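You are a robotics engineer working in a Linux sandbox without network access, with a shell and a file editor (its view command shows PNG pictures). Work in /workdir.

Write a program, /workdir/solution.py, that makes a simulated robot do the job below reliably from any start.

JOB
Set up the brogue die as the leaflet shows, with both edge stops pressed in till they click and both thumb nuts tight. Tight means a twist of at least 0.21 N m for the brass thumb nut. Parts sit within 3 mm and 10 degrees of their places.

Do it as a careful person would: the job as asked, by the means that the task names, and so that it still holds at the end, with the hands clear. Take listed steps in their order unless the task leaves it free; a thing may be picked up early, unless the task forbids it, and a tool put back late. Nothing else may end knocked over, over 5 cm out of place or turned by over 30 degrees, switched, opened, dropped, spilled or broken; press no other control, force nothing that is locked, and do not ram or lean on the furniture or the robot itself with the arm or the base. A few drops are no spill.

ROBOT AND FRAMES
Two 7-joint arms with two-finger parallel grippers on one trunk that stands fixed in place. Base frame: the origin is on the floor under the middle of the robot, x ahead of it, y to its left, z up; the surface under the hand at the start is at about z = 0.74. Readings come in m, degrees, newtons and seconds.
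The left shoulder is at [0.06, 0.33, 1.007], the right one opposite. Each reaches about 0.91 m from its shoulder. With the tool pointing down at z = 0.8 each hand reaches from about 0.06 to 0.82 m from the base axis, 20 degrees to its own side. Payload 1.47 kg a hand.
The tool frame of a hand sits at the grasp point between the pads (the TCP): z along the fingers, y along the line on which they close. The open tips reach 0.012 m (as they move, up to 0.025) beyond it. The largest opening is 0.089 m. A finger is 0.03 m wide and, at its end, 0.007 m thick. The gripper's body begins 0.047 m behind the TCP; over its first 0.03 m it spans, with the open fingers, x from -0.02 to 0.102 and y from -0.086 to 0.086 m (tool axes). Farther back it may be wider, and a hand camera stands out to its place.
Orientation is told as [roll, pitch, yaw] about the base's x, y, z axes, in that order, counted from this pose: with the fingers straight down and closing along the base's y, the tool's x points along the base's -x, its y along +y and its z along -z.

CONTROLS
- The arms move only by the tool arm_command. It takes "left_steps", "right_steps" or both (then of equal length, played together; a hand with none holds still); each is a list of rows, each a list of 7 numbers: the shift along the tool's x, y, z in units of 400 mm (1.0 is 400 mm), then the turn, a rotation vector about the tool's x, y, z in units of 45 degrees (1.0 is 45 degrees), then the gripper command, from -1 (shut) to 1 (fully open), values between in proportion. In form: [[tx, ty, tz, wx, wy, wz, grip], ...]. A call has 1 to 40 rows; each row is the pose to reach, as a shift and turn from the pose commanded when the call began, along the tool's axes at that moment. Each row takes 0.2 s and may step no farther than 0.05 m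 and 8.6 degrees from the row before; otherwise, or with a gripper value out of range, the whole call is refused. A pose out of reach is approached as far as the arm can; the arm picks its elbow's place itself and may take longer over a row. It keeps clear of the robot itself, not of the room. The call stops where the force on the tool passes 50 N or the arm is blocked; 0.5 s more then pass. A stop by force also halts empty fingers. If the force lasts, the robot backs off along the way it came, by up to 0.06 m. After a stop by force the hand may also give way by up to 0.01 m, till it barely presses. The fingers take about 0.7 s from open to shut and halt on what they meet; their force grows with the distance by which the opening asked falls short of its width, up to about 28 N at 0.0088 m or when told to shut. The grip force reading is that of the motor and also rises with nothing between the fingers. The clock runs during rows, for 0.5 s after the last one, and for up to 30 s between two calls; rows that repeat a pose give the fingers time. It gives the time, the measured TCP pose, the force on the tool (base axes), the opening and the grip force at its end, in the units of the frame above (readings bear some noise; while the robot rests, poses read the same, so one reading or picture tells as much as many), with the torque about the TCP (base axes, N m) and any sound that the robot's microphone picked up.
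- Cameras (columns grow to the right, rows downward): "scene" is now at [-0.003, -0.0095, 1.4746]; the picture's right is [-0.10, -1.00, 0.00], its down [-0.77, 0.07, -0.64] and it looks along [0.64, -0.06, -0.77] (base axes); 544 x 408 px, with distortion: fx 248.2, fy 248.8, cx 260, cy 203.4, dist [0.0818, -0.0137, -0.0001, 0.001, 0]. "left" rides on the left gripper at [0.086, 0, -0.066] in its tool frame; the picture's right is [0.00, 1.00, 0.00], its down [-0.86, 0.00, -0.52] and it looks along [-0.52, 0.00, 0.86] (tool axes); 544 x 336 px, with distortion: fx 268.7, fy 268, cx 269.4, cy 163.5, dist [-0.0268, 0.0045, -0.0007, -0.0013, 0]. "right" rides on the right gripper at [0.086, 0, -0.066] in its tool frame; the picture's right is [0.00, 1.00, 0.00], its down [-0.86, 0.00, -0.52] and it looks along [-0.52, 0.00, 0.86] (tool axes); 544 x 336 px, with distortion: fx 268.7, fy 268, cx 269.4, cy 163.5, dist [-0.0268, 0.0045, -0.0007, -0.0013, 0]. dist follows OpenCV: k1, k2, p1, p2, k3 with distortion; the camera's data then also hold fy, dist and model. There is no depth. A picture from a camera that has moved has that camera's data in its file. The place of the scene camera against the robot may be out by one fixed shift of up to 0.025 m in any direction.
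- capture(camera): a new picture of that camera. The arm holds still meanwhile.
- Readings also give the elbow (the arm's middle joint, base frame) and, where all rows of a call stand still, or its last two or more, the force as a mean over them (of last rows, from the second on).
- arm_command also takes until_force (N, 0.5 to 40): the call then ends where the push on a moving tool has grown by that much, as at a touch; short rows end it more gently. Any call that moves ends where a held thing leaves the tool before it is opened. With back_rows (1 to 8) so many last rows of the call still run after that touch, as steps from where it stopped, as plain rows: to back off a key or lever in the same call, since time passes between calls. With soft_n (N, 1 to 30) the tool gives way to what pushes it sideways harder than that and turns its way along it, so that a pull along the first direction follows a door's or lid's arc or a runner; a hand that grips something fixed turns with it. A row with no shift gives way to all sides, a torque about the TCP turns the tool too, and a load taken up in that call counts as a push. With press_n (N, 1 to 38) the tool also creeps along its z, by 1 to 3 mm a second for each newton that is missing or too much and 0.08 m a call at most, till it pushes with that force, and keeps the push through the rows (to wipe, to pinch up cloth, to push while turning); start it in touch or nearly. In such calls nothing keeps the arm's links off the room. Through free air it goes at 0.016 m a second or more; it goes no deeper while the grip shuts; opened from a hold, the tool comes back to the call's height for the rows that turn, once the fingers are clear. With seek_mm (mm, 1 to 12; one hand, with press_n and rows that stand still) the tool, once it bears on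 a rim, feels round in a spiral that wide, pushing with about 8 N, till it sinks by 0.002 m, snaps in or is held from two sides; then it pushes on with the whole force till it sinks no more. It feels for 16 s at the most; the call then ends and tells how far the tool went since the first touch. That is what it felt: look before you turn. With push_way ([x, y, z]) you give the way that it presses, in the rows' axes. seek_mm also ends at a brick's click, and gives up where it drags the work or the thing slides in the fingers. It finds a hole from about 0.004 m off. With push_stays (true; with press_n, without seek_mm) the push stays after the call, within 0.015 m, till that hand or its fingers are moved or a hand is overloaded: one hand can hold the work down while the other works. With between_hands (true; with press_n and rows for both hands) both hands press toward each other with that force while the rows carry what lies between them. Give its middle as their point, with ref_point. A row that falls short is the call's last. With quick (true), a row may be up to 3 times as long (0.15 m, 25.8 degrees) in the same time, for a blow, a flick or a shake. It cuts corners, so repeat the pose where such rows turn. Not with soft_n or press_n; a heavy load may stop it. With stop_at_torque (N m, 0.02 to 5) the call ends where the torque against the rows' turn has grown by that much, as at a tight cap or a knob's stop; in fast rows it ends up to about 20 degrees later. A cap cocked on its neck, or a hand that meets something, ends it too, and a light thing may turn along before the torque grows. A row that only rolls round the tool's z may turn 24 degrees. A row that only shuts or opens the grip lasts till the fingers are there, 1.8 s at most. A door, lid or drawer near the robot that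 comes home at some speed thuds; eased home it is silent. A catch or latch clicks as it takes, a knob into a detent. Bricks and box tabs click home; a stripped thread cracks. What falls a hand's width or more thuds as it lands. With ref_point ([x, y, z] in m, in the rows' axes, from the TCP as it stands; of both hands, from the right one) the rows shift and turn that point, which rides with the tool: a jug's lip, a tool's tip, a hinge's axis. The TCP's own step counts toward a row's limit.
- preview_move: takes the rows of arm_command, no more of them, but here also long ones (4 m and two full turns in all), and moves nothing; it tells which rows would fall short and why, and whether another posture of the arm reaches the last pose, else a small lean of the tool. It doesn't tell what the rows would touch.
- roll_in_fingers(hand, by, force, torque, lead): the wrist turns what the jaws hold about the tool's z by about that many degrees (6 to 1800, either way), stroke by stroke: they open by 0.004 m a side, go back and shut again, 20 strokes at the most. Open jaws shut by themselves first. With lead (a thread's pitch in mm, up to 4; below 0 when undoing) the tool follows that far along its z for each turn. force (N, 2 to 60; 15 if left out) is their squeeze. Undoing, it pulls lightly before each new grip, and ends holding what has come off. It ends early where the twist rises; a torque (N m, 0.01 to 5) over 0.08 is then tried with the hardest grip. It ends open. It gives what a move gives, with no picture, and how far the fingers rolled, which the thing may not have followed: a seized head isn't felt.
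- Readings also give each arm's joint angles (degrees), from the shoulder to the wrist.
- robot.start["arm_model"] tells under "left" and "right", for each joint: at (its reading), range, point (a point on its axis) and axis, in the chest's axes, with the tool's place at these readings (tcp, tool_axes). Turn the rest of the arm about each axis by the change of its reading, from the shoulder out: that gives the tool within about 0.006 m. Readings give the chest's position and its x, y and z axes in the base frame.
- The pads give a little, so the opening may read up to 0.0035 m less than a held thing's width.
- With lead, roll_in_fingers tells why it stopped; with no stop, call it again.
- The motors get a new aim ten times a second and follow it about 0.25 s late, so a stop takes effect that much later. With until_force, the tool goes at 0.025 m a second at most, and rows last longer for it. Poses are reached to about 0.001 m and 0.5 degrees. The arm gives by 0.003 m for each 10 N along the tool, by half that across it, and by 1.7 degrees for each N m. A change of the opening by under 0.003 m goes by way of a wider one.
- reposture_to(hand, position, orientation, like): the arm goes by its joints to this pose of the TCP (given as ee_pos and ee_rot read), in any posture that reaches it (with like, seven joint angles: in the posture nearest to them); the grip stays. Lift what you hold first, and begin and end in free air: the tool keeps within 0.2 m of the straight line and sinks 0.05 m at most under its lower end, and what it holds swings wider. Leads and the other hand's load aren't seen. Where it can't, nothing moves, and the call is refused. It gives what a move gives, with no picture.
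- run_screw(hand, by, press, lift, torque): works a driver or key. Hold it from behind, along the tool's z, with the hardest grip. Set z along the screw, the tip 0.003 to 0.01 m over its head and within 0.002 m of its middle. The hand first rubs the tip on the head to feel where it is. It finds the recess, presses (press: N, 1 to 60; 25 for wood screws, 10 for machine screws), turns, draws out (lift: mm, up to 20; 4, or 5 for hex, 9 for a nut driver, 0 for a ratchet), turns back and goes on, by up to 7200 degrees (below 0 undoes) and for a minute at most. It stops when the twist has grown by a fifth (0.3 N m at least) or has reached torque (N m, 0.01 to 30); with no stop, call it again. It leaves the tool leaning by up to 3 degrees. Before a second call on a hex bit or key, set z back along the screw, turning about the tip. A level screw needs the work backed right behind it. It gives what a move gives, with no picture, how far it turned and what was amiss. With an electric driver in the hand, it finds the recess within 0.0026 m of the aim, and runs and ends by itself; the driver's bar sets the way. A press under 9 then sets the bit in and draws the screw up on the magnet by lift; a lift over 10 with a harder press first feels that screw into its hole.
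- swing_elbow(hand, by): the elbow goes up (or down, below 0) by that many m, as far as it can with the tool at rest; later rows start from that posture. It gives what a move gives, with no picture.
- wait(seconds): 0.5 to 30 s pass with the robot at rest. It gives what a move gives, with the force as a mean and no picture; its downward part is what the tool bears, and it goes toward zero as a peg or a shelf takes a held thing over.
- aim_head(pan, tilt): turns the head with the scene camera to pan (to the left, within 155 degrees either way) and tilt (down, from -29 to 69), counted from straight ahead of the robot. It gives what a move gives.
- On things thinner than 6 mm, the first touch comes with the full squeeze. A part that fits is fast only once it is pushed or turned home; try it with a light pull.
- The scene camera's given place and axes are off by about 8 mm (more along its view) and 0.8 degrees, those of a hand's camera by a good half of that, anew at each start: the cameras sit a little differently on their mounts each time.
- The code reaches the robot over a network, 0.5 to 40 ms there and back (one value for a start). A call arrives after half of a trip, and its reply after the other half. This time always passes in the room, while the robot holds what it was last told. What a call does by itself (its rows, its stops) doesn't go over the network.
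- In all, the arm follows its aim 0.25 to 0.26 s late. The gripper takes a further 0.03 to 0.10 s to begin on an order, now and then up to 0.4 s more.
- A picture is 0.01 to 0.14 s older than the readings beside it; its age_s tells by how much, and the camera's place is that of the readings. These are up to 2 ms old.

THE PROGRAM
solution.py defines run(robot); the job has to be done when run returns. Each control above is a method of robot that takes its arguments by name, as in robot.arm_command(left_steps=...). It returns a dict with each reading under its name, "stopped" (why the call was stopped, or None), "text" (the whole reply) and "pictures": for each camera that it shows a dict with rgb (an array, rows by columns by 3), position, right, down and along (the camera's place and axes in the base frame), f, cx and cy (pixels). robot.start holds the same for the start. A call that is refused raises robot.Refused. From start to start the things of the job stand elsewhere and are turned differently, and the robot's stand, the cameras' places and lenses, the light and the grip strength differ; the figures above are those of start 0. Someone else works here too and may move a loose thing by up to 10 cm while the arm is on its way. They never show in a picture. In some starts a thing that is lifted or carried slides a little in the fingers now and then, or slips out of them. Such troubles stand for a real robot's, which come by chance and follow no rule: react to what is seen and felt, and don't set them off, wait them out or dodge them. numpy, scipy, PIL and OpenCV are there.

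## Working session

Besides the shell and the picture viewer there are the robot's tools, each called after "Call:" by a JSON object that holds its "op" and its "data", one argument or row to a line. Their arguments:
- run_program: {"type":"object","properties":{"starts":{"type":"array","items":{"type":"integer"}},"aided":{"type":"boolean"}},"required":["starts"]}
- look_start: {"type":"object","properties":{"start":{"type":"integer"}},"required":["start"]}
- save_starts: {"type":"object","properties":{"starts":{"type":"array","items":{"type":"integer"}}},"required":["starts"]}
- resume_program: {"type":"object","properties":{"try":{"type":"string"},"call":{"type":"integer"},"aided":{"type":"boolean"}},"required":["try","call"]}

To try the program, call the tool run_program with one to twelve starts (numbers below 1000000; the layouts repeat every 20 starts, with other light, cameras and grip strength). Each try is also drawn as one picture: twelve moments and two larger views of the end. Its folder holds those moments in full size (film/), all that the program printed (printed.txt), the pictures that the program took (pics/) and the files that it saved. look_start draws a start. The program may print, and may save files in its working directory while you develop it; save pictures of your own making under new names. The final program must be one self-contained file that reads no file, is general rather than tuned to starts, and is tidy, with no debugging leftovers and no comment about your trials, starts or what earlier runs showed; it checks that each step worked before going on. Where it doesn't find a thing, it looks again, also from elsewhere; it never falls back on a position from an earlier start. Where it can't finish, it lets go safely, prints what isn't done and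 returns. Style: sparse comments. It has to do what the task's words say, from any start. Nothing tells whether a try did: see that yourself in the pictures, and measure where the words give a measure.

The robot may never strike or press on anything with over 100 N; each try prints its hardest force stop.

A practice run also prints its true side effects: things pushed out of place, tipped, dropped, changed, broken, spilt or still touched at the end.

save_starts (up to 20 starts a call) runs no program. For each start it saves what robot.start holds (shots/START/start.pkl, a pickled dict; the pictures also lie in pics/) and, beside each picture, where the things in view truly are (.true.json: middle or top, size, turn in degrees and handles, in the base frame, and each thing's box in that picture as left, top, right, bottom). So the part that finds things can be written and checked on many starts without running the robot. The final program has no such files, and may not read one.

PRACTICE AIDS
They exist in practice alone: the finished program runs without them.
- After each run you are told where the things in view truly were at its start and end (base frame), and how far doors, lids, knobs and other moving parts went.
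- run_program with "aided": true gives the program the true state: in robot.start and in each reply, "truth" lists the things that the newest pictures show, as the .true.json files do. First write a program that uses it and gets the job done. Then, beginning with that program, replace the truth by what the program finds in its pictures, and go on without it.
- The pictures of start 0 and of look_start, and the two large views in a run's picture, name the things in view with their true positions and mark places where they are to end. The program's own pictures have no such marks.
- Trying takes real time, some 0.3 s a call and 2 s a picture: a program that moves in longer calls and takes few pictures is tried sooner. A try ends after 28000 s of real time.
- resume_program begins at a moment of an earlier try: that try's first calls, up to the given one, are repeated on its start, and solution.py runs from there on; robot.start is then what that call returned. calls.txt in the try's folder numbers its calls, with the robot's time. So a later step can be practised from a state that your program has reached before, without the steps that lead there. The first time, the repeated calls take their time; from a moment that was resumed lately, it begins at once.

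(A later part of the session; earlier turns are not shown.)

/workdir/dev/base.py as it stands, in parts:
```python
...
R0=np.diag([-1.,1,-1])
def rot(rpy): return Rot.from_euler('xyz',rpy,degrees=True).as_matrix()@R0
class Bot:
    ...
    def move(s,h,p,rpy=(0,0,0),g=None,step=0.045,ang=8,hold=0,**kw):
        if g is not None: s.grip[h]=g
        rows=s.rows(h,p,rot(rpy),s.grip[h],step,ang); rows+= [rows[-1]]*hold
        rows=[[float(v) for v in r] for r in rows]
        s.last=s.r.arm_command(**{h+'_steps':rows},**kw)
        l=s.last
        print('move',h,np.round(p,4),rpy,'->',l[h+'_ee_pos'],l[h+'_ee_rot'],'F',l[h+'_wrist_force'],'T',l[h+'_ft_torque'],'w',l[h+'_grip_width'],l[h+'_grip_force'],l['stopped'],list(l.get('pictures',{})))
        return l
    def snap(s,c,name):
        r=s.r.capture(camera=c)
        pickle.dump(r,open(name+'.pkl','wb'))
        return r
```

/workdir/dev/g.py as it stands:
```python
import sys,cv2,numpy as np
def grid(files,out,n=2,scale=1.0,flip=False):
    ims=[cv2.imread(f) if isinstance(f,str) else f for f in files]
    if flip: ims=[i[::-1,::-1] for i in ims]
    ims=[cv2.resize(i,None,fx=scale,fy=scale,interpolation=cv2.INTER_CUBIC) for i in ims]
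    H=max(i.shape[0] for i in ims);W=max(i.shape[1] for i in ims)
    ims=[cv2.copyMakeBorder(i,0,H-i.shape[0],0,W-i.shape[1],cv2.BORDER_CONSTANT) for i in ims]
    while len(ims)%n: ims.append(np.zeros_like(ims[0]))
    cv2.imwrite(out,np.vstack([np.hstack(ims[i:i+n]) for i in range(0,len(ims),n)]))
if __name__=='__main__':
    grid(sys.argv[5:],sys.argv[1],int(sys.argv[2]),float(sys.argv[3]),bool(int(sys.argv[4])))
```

View /workdir/dev/v2.png

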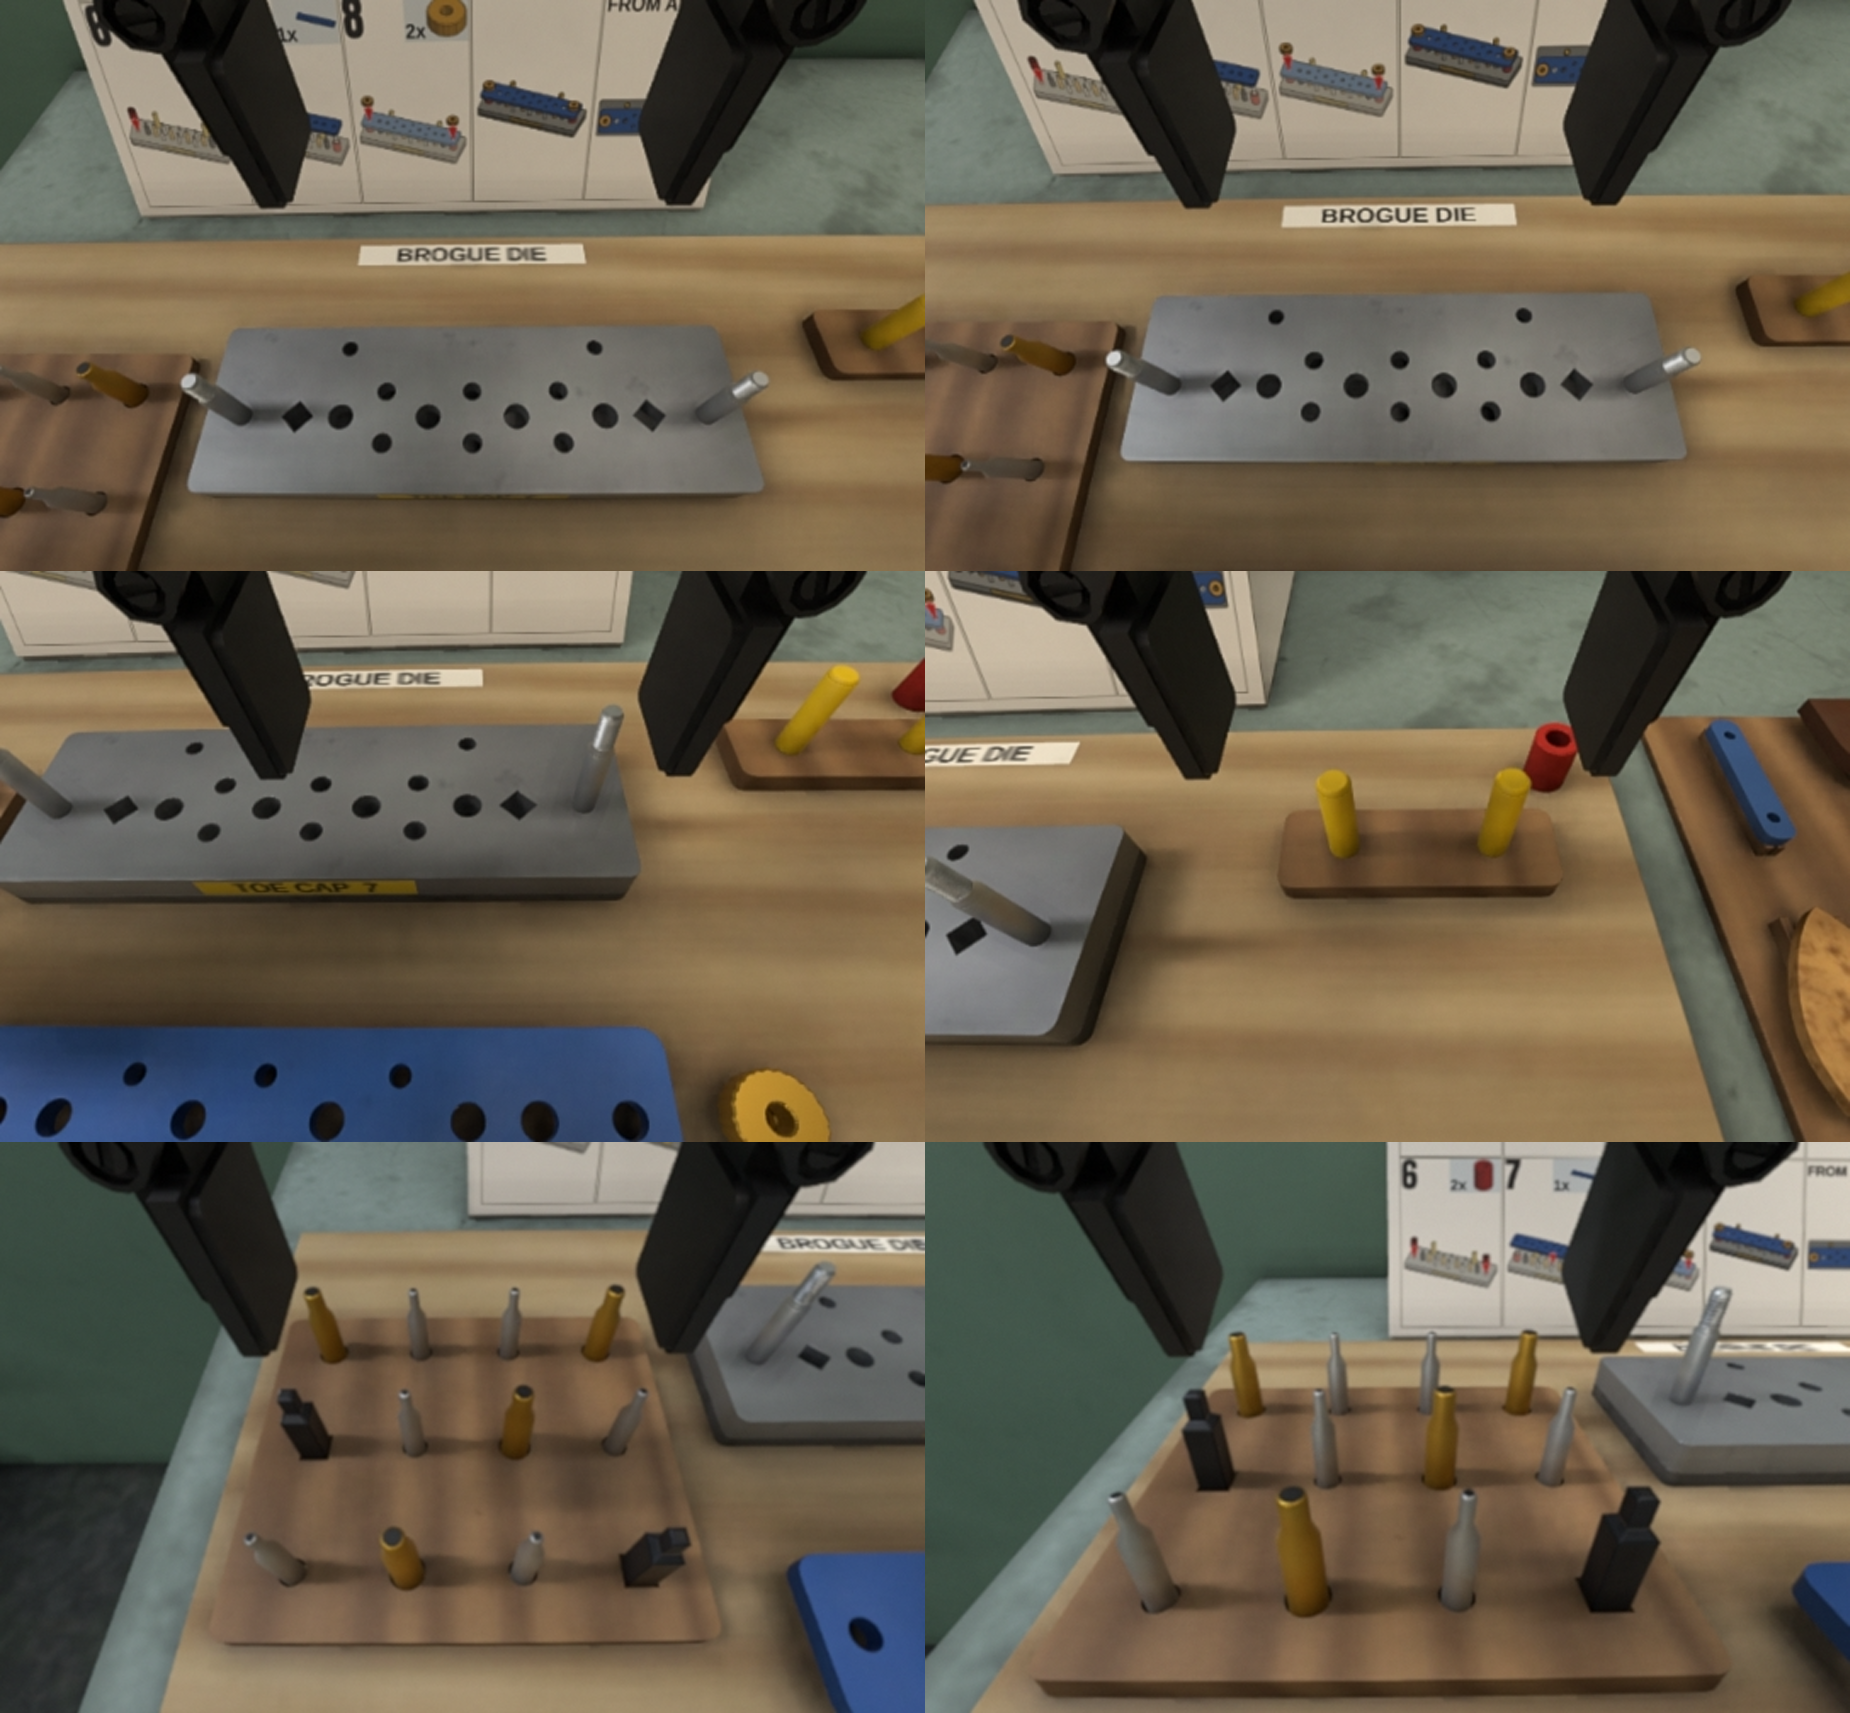

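View /workdir/runs/003_start0/film.png

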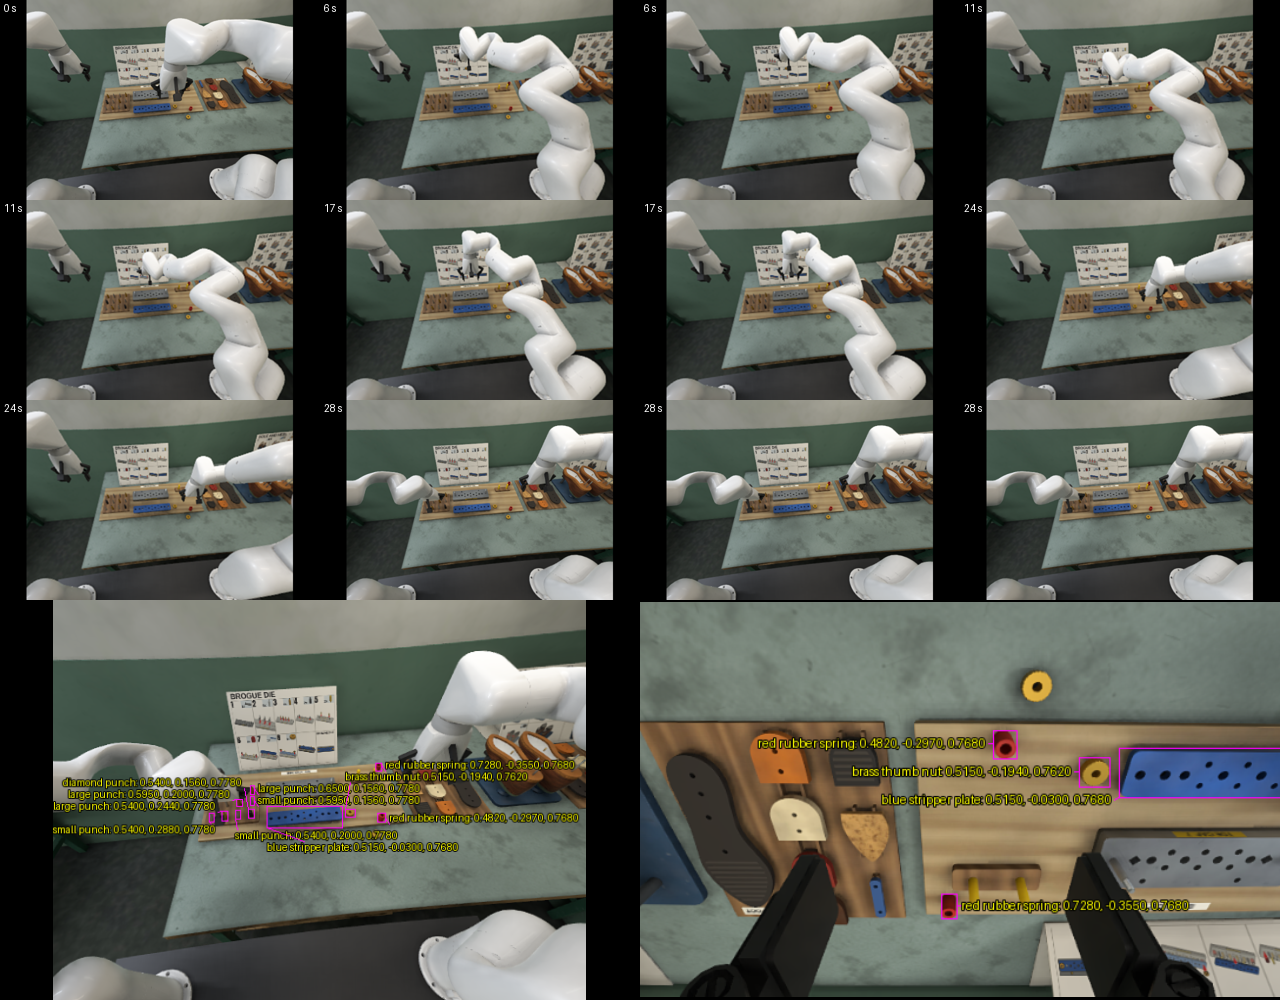

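```bash
cd /workdir; cat dev/base.py > solution.py; cat >> solution.py <<'E'
def run(robot):
    b=Bot(robot)
    def look(h,name,p,rpy,g=None):
        b.move(h,p,rpy,g=g,hold=2); b.snap(h,name)
    b.move('left',[0.45,0.4,1.0],(0,0,0))
    for i,(p,rpy) in enumerate([([0.60,-0.03,0.93],(0,0,0)),([0.62,-0.03,0.86],(0,0,0)),([0.62,-0.03,0.86],(0,0,45)),([0.62,-0.03,0.86],(0,0,90)),
        ([0.62,-0.03,0.86],(0,0,-45)),([0.62,-0.03,0.86],(0,0,-80)),([0.60,-0.03,0.86],(0,-25,0)),([0.62,-0.03,0.86],(25,0,0)),([0.62,-0.03,0.86],(-20,0,0)),
        ([0.64,-0.09,0.85],(0,0,0)),([0.64,0.03,0.85],(0,0,0)),([0.53,-0.03,0.86],(0,0,0)),([0.53,-0.03,0.82],(0,0,0)),([0.53,-0.03,0.84],(0,0,60)),([0.50,-0.03,0.82],(0,-35,0)),
        ([0.52,-0.194,0.80],(0,0,0)),([0.50,-0.194,0.80],(0,-30,0)),([0.485,-0.297,0.81],(0,0,0)),([0.62,-0.14,0.85],(0,-20,0))]):
        look('right',f'R{i:02d}',p,rpy)
    b.move('right',[0.45,-0.35,1.0],(0,0,0))
    for i,(p,rpy) in enumerate([([0.60,-0.03,0.93],(0,0,0)),([0.62,-0.03,0.86],(0,0,0)),([0.62,-0.03,0.86],(0,0,-45)),([0.62,-0.03,0.86],(0,0,-90)),
        ([0.62,-0.03,0.86],(0,0,45)),([0.60,-0.03,0.86],(0,-25,0)),([0.62,-0.03,0.86],(20,0,0)),([0.62,-0.03,0.86],(-25,0,0)),([0.60,0.22,0.86],(0,0,0)),([0.60,0.22,0.86],(0,0,-90)),([0.54,0.2,0.83],(0,0,0))]):
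        look('left',f'L{i:02d}',p,rpy)
    b.move('left',[0.50,0.15,1.0],(0,0,0),g=-0.7,hold=3)
    b.move('right',[0.45,-0.1,0.98],(0,0,0))
    look('right','F0',[0.50,0.03,0.93],(60,0,90))
E
cat > dev/t.py <<'E'
E
sed -i "s/    look('right','F0'.*/    b.snap('left','F1')/" solution.py
```

```text
(no output)
```

Call:
{"op": "run_program", "data": {
  "starts": [0],
  "aided": true
}}

```text
start 0: the program ran to its end; ended at 73 s after 65 calls; force stops 0; side effects: none; picture: runs/004_start0/film.png
truly, at the start (base frame, m): large punch middle [0.54, 0.244, 0.778], turned -90.0 degrees; large punch middle [0.595, 0.2, 0.778], turned -90.0 degrees; large punch middle [0.65, 0.288, 0.778], turned -90.0 degrees; large punch middle [0.65, 0.156, 0.778], turned -90.0 degrees; small punch middle [0.54, 0.288, 0.778], turned -90.0 degrees; small punch middle [0.54, 0.2, 0.778], turned -90.0 degrees; small punch middle [0.595, 0.244, 0.778], turned -90.0 degrees; small punch middle [0.595, 0.156, 0.778], turned -90.0 degrees; small punch middle [0.65, 0.244, 0.778], turned -90.0 degrees; small punch middle [0.65, 0.2, 0.778], turned -90.0 degrees; diamond punch middle [0.54, 0.156, 0.778], turned -90.0 degrees; diamond punch middle [0.595, 0.288, 0.778], turned -90.0 degrees; blue stripper plate middle [0.515, -0.03, 0.768], turned -90.0 degrees; red rubber spring middle [0.482, -0.297, 0.768], turned 78.0 degrees; brass thumb nut middle [0.515, -0.194, 0.762], turned 61.0 degrees; yellow edge stop middle [0.68, -0.258, 0.781], turned -90.0 degrees
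truly, at the end (base frame, m): large punch middle [0.54, 0.244, 0.778], turned -90.0 degrees; large punch middle [0.595, 0.2, 0.778], turned -90.0 degrees; large punch middle [0.65, 0.288, 0.778], turned -90.0 degrees; large punch middle [0.65, 0.156, 0.778], turned -90.0 degrees; small punch middle [0.54, 0.288, 0.778], turned -90.0 degrees; small punch middle [0.54, 0.2, 0.778], turned -90.0 degrees; small punch middle [0.595, 0.244, 0.778], turned -90.0 degrees; small punch middle [0.595, 0.156, 0.778], turned -90.0 degrees; small punch middle [0.65, 0.244, 0.778], turned -90.0 degrees; small punch middle [0.65, 0.2, 0.778], turned -90.0 degrees; diamond punch middle [0.54, 0.156, 0.778], turned -90.0 degrees; diamond punch middle [0.595, 0.288, 0.778], turned -90.0 degrees; blue stripper plate middle [0.515, -0.03, 0.768], turned -90.0 degrees; red rubber spring middle [0.482, -0.297, 0.768], turned 78.0 degrees; red rubber spring middle [0.728, -0.355, 0.768], turned 0.0 degrees; brass thumb nut middle [0.515, -0.194, 0.762], turned 61.0 degrees
.194  0.8  ] (0, -30, 0) -> [0.5004, -0.1936, 0.7991] [-0.3, -29.9, 0.1] F [0.0, -0.3, -0.2] T [-0.02, 0.02, 0.0] w 0.089 0.1 None []
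move right [ 0.485 -0.297  0.81 ] (0, 0, 0) -> [0.4845, -0.2967, 0.8097] [0.2, -0.3, -0.2] F [-0.3, 0.2, 0.2] T [0.02, 0.0, 0.02] w 0.089 0.0 None []
move right [ 0.62 -0.14  0.85] (0, -20, 0) -> [0.6207, -0.1393, 0.8486] [-0.1, -19.8, 0.1] F [0.5, 0.2, 0.2] T [-0.02, -0.02, 0.01] w 0.089 0.1 None []
move right [ 0.45 -0.35  1.  ] (0, 0, 0) -> [0.4487, -0.3505, 1.0005] [0.1, -0.5, 0.3] F [-0.2, 0.6, 0.4] T [-0.02, -0.01, 0.01] w 0.089 0.1 None []
move left [ 0.6  -0.03  0.93] (0, 0, 0) -> [0.5979, -0.0315, 0.9302] [0.0, 0.0, 0.1] F [0.3, -1.2, 0.4] T [0.02, 0.01, -0.02] w 0.089 0.1 None []
move left [ 0.62 -0.03  0.86] (0, 0, 0) -> [0.62, -0.0286, 0.8591] [0.0, 0.0, -0.3] F [-0.3, 0.7, 0.2] T [0.03, 0.01, 0.05] w 0.089 0.0 None []
move left [ 0.62 -0.03  0.86] (0, 0, -45) -> [0.6213, -0.0312, 0.8604] [0.1, 0.0, -44.9] F [0.7, 0.2, 0.4] T [-0.01, -0.01, 0.03] w 0.089 0.1 None []
move left [ 0.62 -0.03  0.86] (0, 0, -90) -> [0.6196, -0.0328, 0.8601] [-0.1, 0.0, -56.1] F [-0.6, -0.7, 0.0] T [0.02, -0.01, 0.01] w 0.089 0.0 None []
move left [ 0.62 -0.03  0.86] (0, 0, 45) -> [0.6212, -0.0286, 0.8602] [0.0, 0.0, 44.9] F [0.6, 0.4, -0.5] T [-0.01, -0.01, -0.01] w 0.089 0.0 None []
move left [ 0.6  -0.03  0.86] (0, -25, 0) -> [0.5999, -0.0294, 0.8604] [0.0, -25.0, 0.1] F [-0.6, 1.0, -0.3] T [-0.01, 0.04, -0.01] w 0.089 0.2 None []
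move left [ 0.62 -0.03  0.86] (20, 0, 0) -> [0.619, -0.0306, 0.8601] [19.7, 0.0, -0.1] F [0.0, -1.3, 0.9] T [-0.02, 0.01, 0.01] w 0.089 0.0 None []
move left [ 0.62 -0.03  0.86] (-25, 0, 0) -> [0.6215, -0.0301, 0.8595] [-24.8, 0.0, 0.1] F [-0.7, -0.2, -0.4] T [0.01, 0.03, -0.04] w 0.089 0.2 None []
move left [0.6  0.22 0.86] (0, 0, 0) -> [0.5985, 0.2207, 0.8603] [0.1, 0.2, -0.1] F [-0.3, 0.3, 0.0] T [0.04, 0.02, 0.02] w 0.089 0.0 None []
move left [0.6  0.22 0.86] (0, 0, -90) -> [0.6005, 0.2196, 0.8603] [0.0, -0.1, -49.8] F [0.1, 1.1, 0.1] T [-0.02, 0.0, -0.03] w 0.089 0.0 None []
move left [0.54 0.2  0.83] (0, 0, 0) -> [0.54, 0.2001, 0.8293] [0.4, 0.1, 0.1] F [1.0, 0.1, -0.3] T [-0.01, 0.0, -0.01] w 0.089 0.1 None []
move left [0.5  0.15 1.  ] (0, 0, 0) -> [0.4992, 0.1493, 1.0018] [0.0, -0.2, 0.1] F [-0.4, -0.6, 0.8] T [0.02, -0.04, -0.02] w 0.0134 0.1 None []
move right [ 0.45 -0.1   0.98] (0, 0, 0) -> [0.4532, -0.0992, 0.9791] [-0.2, 0.2, -0.1] F [0.3, 0.6, 0.2] T [0.01, 0.06, 0.01] w 0.089 0.0 None []
```

```bash
cd /workdir; cut -c1-130 runs/004_start0/printed.txt | head -20; cat > dev/u.py <<'E'
import pickle,numpy as np,cv2,sys
sys.path.insert(0,'/workdir/dev')
from g import grid
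from base import rot
def load(f):
    r=pickle.load(open(f,'rb')); c=list(r['pictures'])[0]; p=r['pictures'][c]
    return r,c,p
def bgr(f): return np.ascontiguousarray(load(f)[2]['rgb'][...,::-1])
E
python3 -c "
import sys; sys.path.insert(0,'dev')
from u import *
D='runs/004_start0/'
grid([bgr(D+f'R{i:02d}.pkl') for i in (1,2,3,4,5,6,7,8,11,12,13,14)],'dev/v.png',3,1.0,True)
grid([bgr(D+f) for f in ('R15.pkl','R16.pkl','R17.pkl','R18.pkl','F1.pkl','L10.pkl')],'dev/v2.png',2,1.6,True)
import glob
for f in sorted(glob.glob(D+'*.pkl')):
    r,c,p=load(f); R=rot(r[c+'_ee_rot']); t=np.array(r[c+'_ee_pos'])
    print(f[-7:-4],r[c+'_joint angles'],np.round(R.T@(p['position']-t),4),np.round(R.T@p['along'],4),np.round(R.T@p['right'],4))
"
```

```text
move left [0.45 0.4  1.  ] (0, 0, 0) -> [0.4496, 0.4014, 0.9999] [0.0, -0.2, 0.1] F [-0.4, -0.2, 0.2] T [-0.02, -0.01, -0.02] w 0.
move right [ 0.6  -0.03  0.93] (0, 0, 0) -> [0.5996, -0.0298, 0.9314] [0.0, 0.0, 0.0] F [0.4, -0.6, -0.1] T [0.0, 0.01, 0.01] w 0.
move right [ 0.62 -0.03  0.86] (0, 0, 0) -> [0.6209, -0.0305, 0.8587] [0.0, 0.0, 0.0] F [0.6, -0.3, -0.1] T [0.01, 0.06, -0.01] w 
move right [ 0.62 -0.03  0.86] (0, 0, 45) -> [0.6195, -0.0301, 0.8596] [0.1, -0.1, 44.8] F [0.0, -0.6, 0.4] T [0.01, 0.03, 0.02] w
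move right [ 0.62 -0.03  0.86] (0, 0, 90) -> [0.6194, -0.0298, 0.8601] [0.2, -0.3, 56.7] F [0.2, 0.0, 0.2] T [-0.05, -0.02, -0.02]
move right [ 0.62 -0.03  0.86] (0, 0, -45) -> [0.6199, -0.0303, 0.86] [-0.2, -0.1, -45.1] F [-0.5, 0.3, 1.1] T [0.02, 0.04, -0.02]
move right [ 0.62 -0.03  0.86] (0, 0, -80) -> [0.62, -0.0297, 0.8599] [0.2, -0.1, -79.8] F [0.1, 0.2, 0.1] T [-0.04, 0.0, -0.01] w
move right [ 0.6  -0.03  0.86] (0, -25, 0) -> [0.6003, -0.0301, 0.8605] [-0.3, -24.9, 0.0] F [0.8, -0.1, 0.6] T [-0.01, -0.02, 0.0
move right [ 0.62 -0.03  0.86] (25, 0, 0) -> [0.6202, -0.0303, 0.86] [25.0, 0.2, 0.1] F [0.3, 0.4, 1.0] T [-0.04, -0.01, 0.02] w 0
move right [ 0.62 -0.03  0.86] (-20, 0, 0) -> [0.6197, -0.0301, 0.8599] [-19.7, -0.1, -0.1] F [-0.9, -0.3, -0.1] T [-0.01, -0.02, 
move right [ 0.64 -0.09  0.85] (0, 0, 0) -> [0.6397, -0.0895, 0.8502] [-0.1, -0.1, 0.0] F [-0.1, 0.2, 0.0] T [0.02, -0.01, 0.03] w
move right [0.64 0.03 0.85] (0, 0, 0) -> [0.6411, 0.0299, 0.8495] [-0.2, -0.1, -0.1] F [-0.2, -0.3, 0.0] T [0.05, -0.01, -0.05] w 
move right [ 0.53 -0.03  0.86] (0, 0, 0) -> [0.5291, -0.0309, 0.8598] [0.0, 0.2, 0.0] F [0.1, 0.9, -0.4] T [0.0, 0.0, 0.01] w 0.08
move right [ 0.53 -0.03  0.82] (0, 0, 0) -> [0.5302, -0.0292, 0.8199] [0.1, 0.1, 0.4] F [0.3, -0.1, -0.4] T [-0.01, -0.01, 0.0] w 
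move right [ 0.53 -0.03  0.84] (0, 0, 60) -> [0.5305, -0.0305, 0.8401] [0.1, -0.2, 59.4] F [0.0, 0.5, 0.3] T [0.01, 0.01, -0.04] w
move right [ 0.5  -0.03  0.82] (0, -35, 0) -> [0.4999, -0.0302, 0.8206] [-0.2, -35.1, 0.3] F [0.7, -0.3, 0.8] T [-0.02, 0.01, 0.0]
move right [ 0.52  -0.194  0.8  ] (0, 0, 0) -> [0.5198, -0.194, 0.801] [0.2, -0.1, 0.2] F [0.4, 0.2, 0.3] T [0.02, 0.0, -0.02] w 0
move right [ 0.5   -0.194  0.8  ] (0, -30, 0) -> [0.5004, -0.1936, 0.7991] [-0.3, -29.9, 0.1] F [0.0, -0.3, -0.2] T [-0.02, 0.02, 
move right [ 0.485 -0.297  0.81 ] (0, 0, 0) -> [0.4845, -0.2967, 0.8097] [0.2, -0.3, -0.2] F [-0.3, 0.2, 0.2] T [0.02, 0.0, 0.02] 
move right [ 0.62 -0.14  0.85] (0, -20, 0) -> [0.6207, -0.1393, 0.8486] [-0.1, -19.8, 0.1] F [0.5, 0.2, 0.2] T [-0.02, -0.02, 0.01Traceback (most recent call last):
  File "<string>", line 9, in <module>
    r,c,p=load(f); R=rot(r[c+'_ee_rot']); t=np.array(r[c+'_ee_pos'])
                         ~^^^^^^^^^^^^^
KeyError: 'left_ee_rot'
```

View /workdir/dev/v.png

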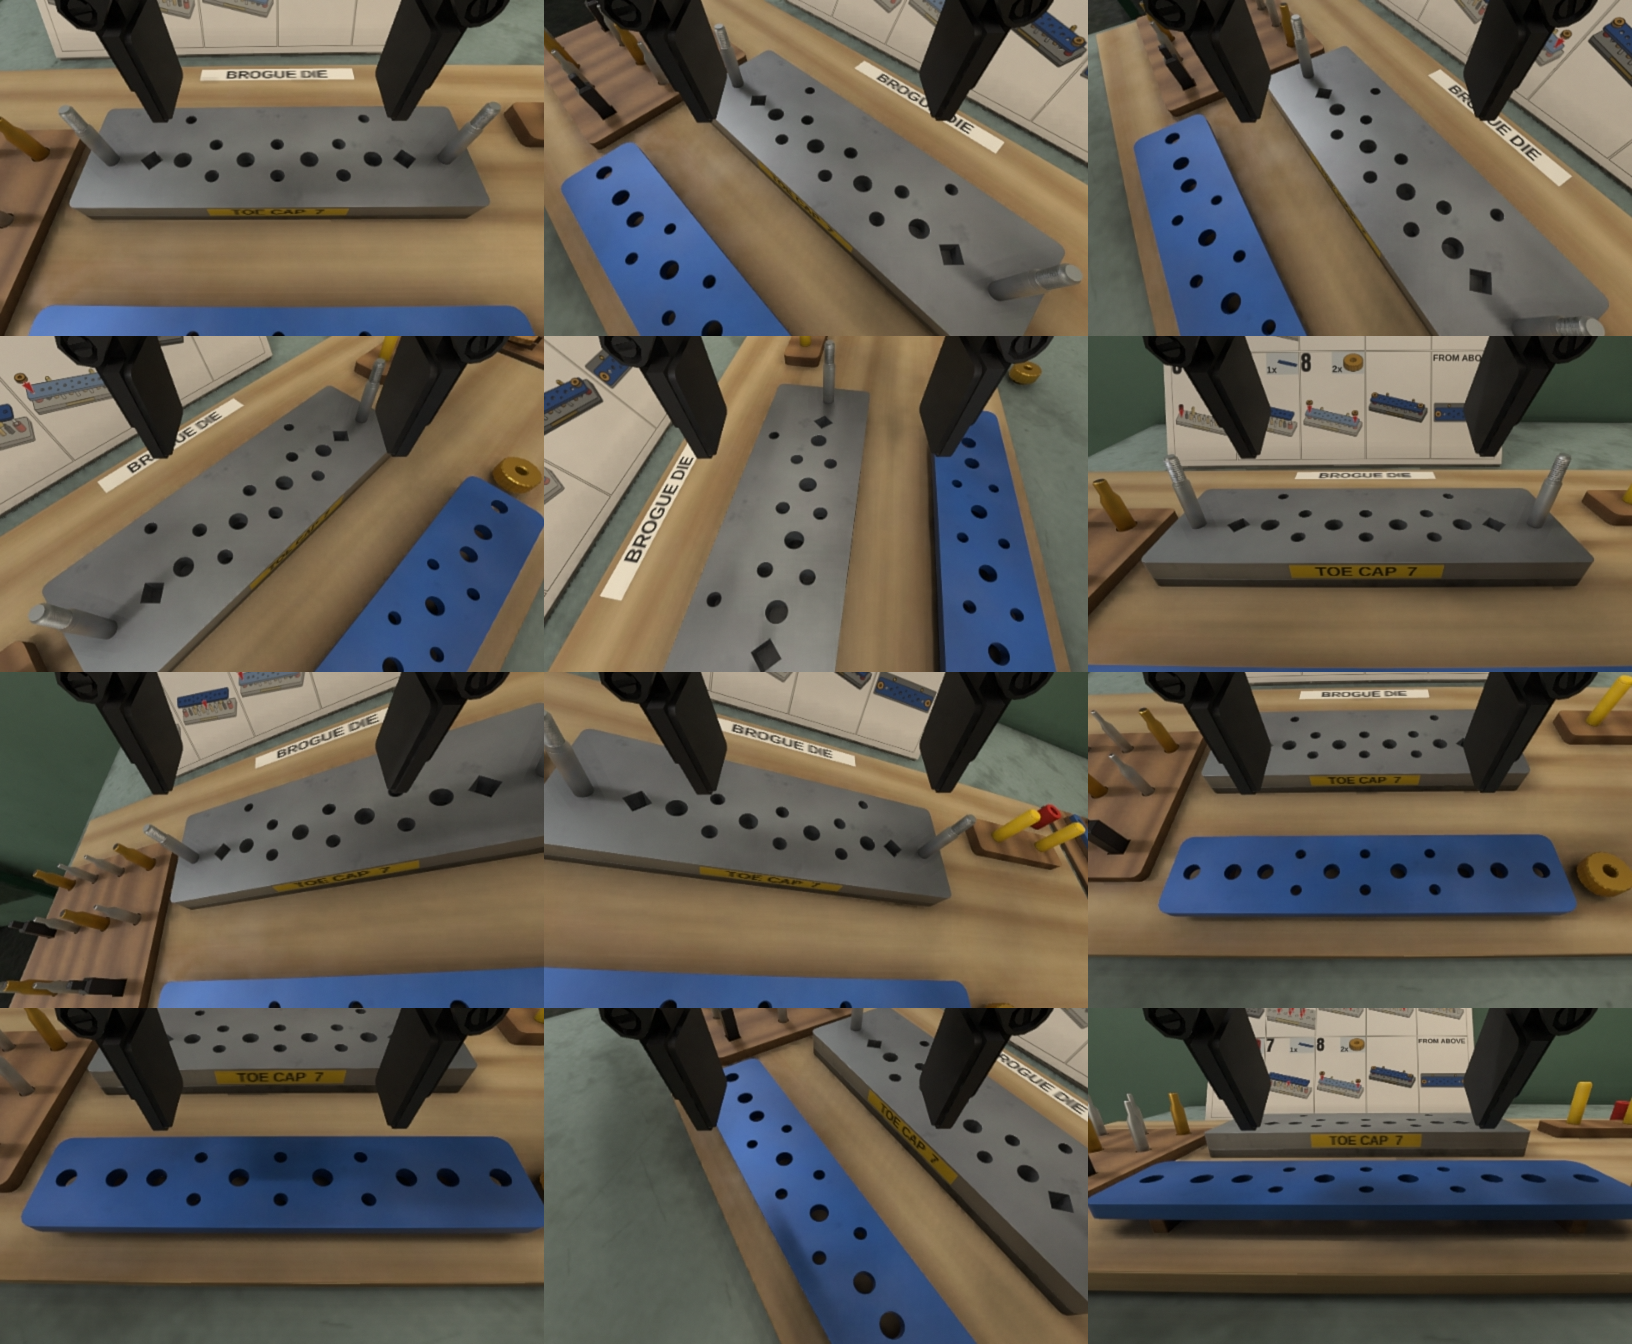

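View /workdir/dev/v2.png

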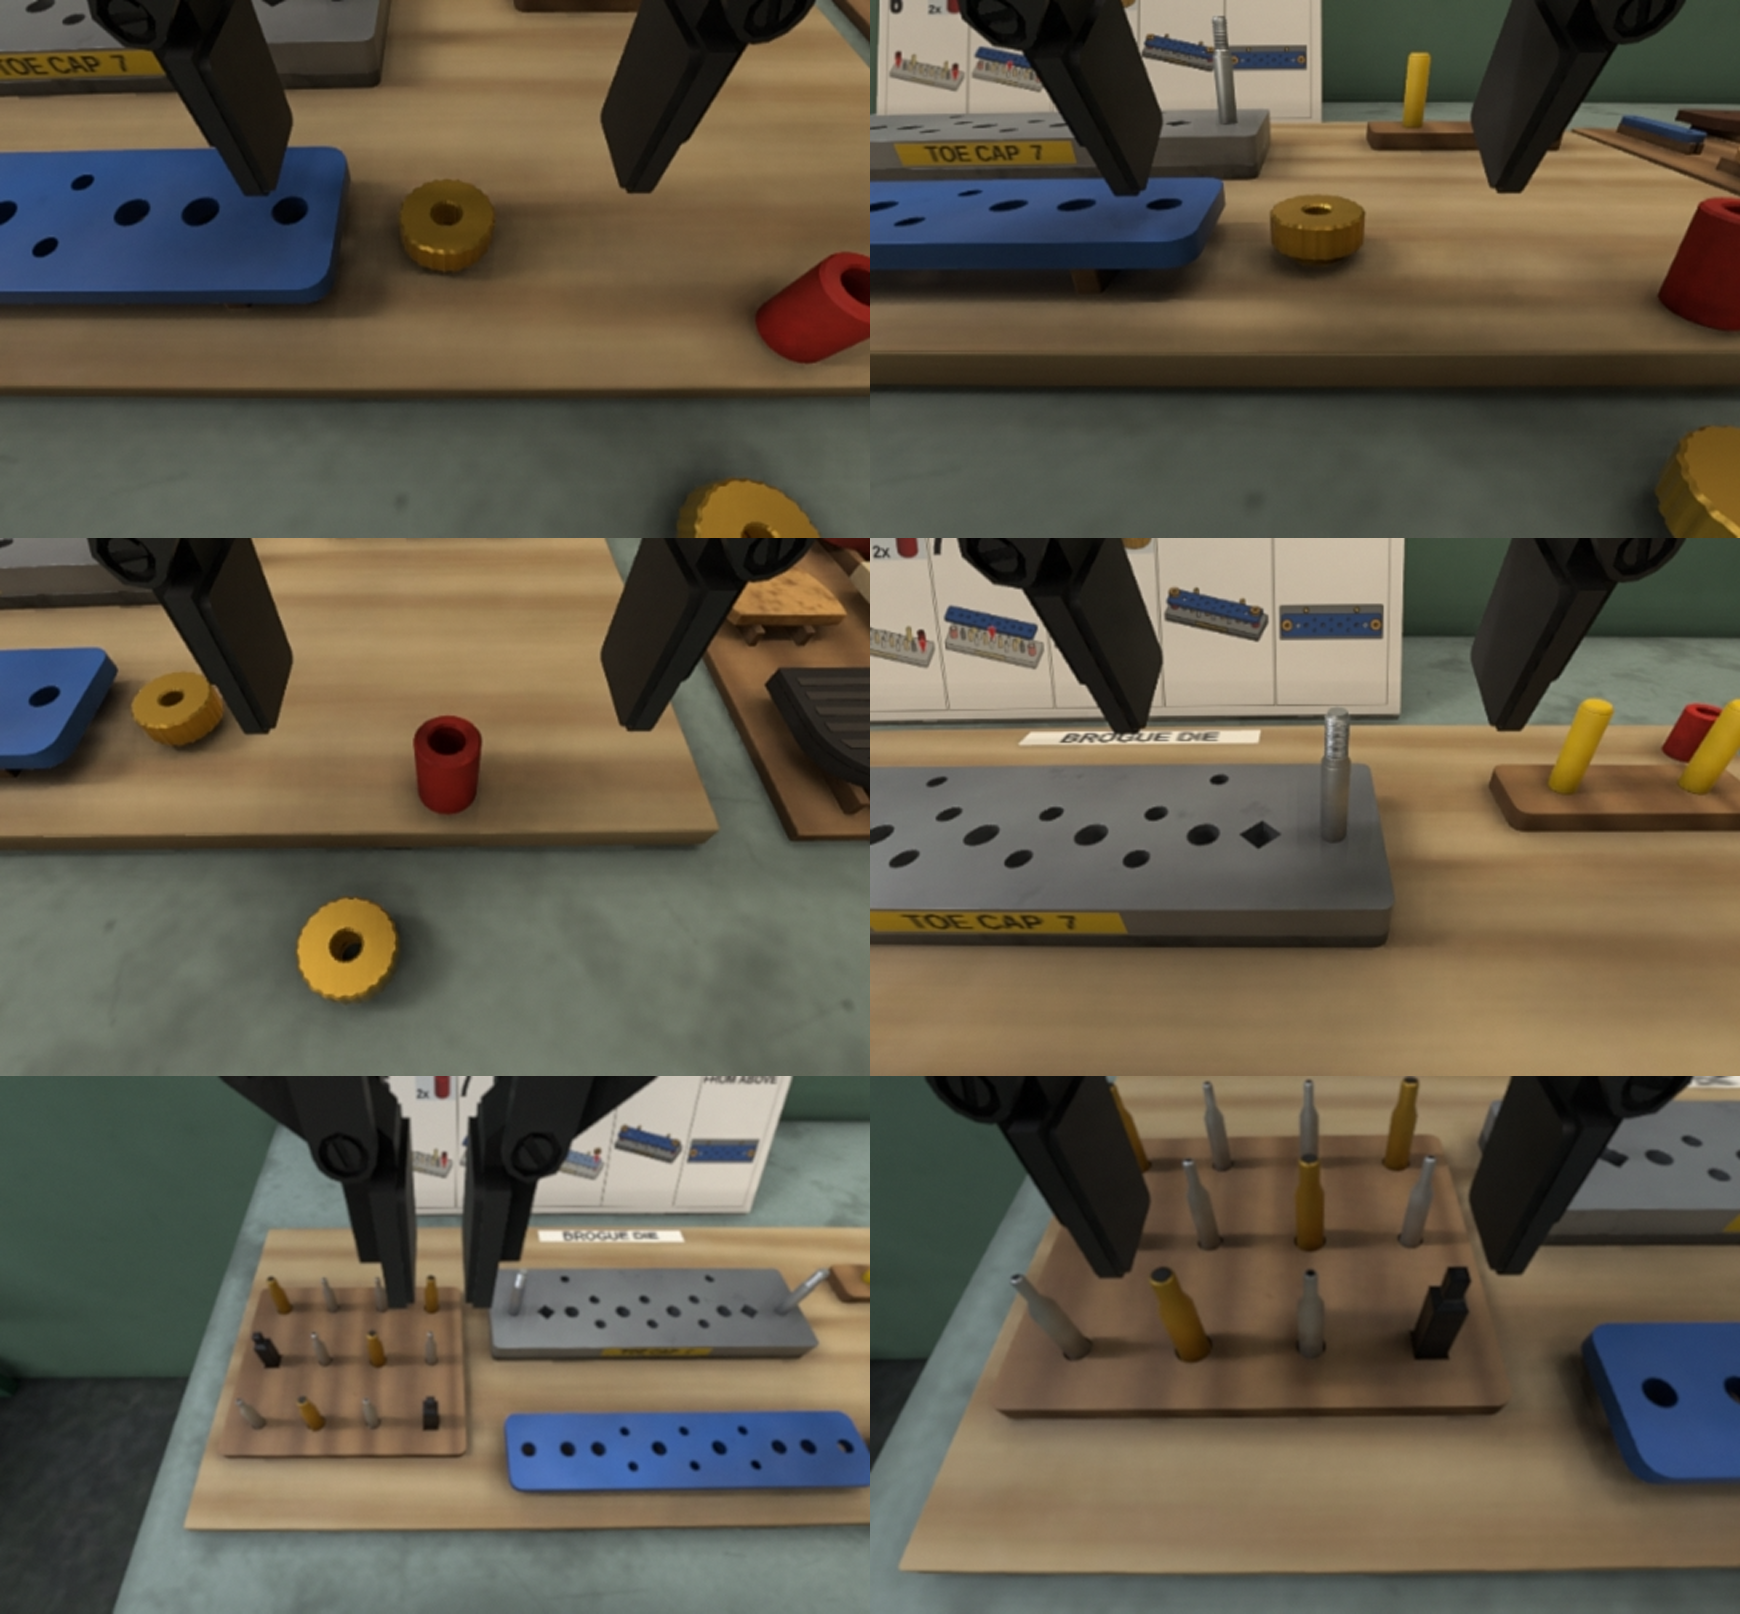

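```bash
cd /workdir; cat >> dev/u.py <<'E'
from scipy.spatial.transform import Rotation as Rot
from scipy.optimize import least_squares
class Cam:
    def __init__(s,p,corr=np.zeros(6)):
        s.p=p; s.rgb=p['rgb']
        R=np.array([p['right'],p['down'],p['along']],float).T
        u,_,v=np.linalg.svd(R); s.R0=u@v; s.t0=np.array(p['position'],float)
        s.K=np.array([[p['f'],0,p['cx']],[0,p['fy'],p['cy']],[0,0,1.]]); s.d=np.array(p['dist'],float)
        s.set(corr)
    def set(s,c):
        s.R=s.R0@Rot.from_rotvec(c[3:6]).as_matrix(); s.t=s.t0+s.R0@c[:3]; return s
    def proj(s,P):
        P=np.asarray(P,float); q=(P-s.t)@s.R; x=q[...,0]/q[...,2]; y=q[...,1]/q[...,2]
        k1,k2,p1,p2,k3=s.d; r=x*x+y*y; f=1+r*(k1+r*(k2+r*k3))
        return np.stack([s.K[0,0]*(x*f+2*p1*x*y+p2*(r+2*x*x))+s.K[0,2], s.K[1,1]*(y*f+p1*(r+2*y*y)+2*p2*x*y)+s.K[1,2]],-1)
    def ray(s,uv):
        n=cv2.undistortPoints(np.asarray(uv,float).reshape(-1,1,2),s.K,s.d).reshape(-1,2)
        return np.c_[n,np.ones(len(n))]@s.R.T
    def hit(s,uv,z):
        d=s.ray(uv); return s.t+d*((z-s.t[2])/d[:,2:3])
    def ortho(s,x0,x1,y0,y1,z,res=0.0005):
        X,Y=np.meshgrid(np.arange(x1,x0,-res),np.arange(y1,y0,-res),indexing='ij')
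        uv=s.proj(np.stack([X,Y,np.full_like(X,z)],-1)).astype(np.float32)
        return cv2.remap(s.rgb,uv[...,0],uv[...,1],cv2.INTER_CUBIC),X,Y
E
cat > dev/ba.py <<'E'
from u import *
import glob
D='/workdir/runs/004_start0/'
r,c,p=load(D+'R01.pkl'); print(r['text'],list(r),p['position'],p['right'],p['along'])
c=Cam(p)
im,X,Y=c.ortho(0.56,0.72,-0.18,0.12,0.776,0.00025)
cv2.imwrite('/workdir/dev/v.png',im[...,::-1])
g=im.astype(float).mean(2); bg=cv2.morphologyEx(g,cv2.MORPH_CLOSE,np.ones((91,91)))
n,l,st,ce=cv2.connectedComponentsWithStats((g<0.5*bg).astype(np.uint8))
for i in range(1,n):
    if 300<st[i,4]<5000: print(np.round([X[l==i].mean(),Y[l==i].mean()],4),2*np.sqrt(st[i,4]/np.pi)*.25)
E
cd dev; python3 ba.py
```

```text
taken ['stopped', 'text', 'taken', 'truth', 'pictures'] [ 0.5334 -0.0302  0.9258] [-6.e-04  1.e+00 -1.e-04] [ 5.163e-01  3.000e-04 -8.564e-01]
[0.716  0.0939] 8.131966481404268
[ 0.7037 -0.1404] 11.67204486311899
[ 0.7157 -0.1627] 8.311031542587394
[ 0.6759 -0.1247] 17.28622010894902
[ 0.6701 -0.0964] 7.383127251305788
[0.6688 0.0313] 7.500751454553404
[ 0.646  -0.0323] 8.676421386866044
[ 0.6464 -0.0749] 8.537737635702333
[0.6457 0.0101] 8.509729672957443
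[ 0.6341 -0.118 ] 12.234591287735261
[0.6329 0.0523] 12.008096370418468
[0.6334 0.0778] 8.722159296752494
[ 0.6336 -0.0536] 11.534883286137944
[ 0.6339 -0.0965] 11.695882762215259
[ 0.6332 -0.011 ] 11.420484922445642
[0.633  0.0312] 11.514168124339196
[ 0.6211 -0.075 ] 8.884866446580956
[0.6205 0.0101] 8.69474542287756
[ 0.6208 -0.0323] 8.69016803618344
```

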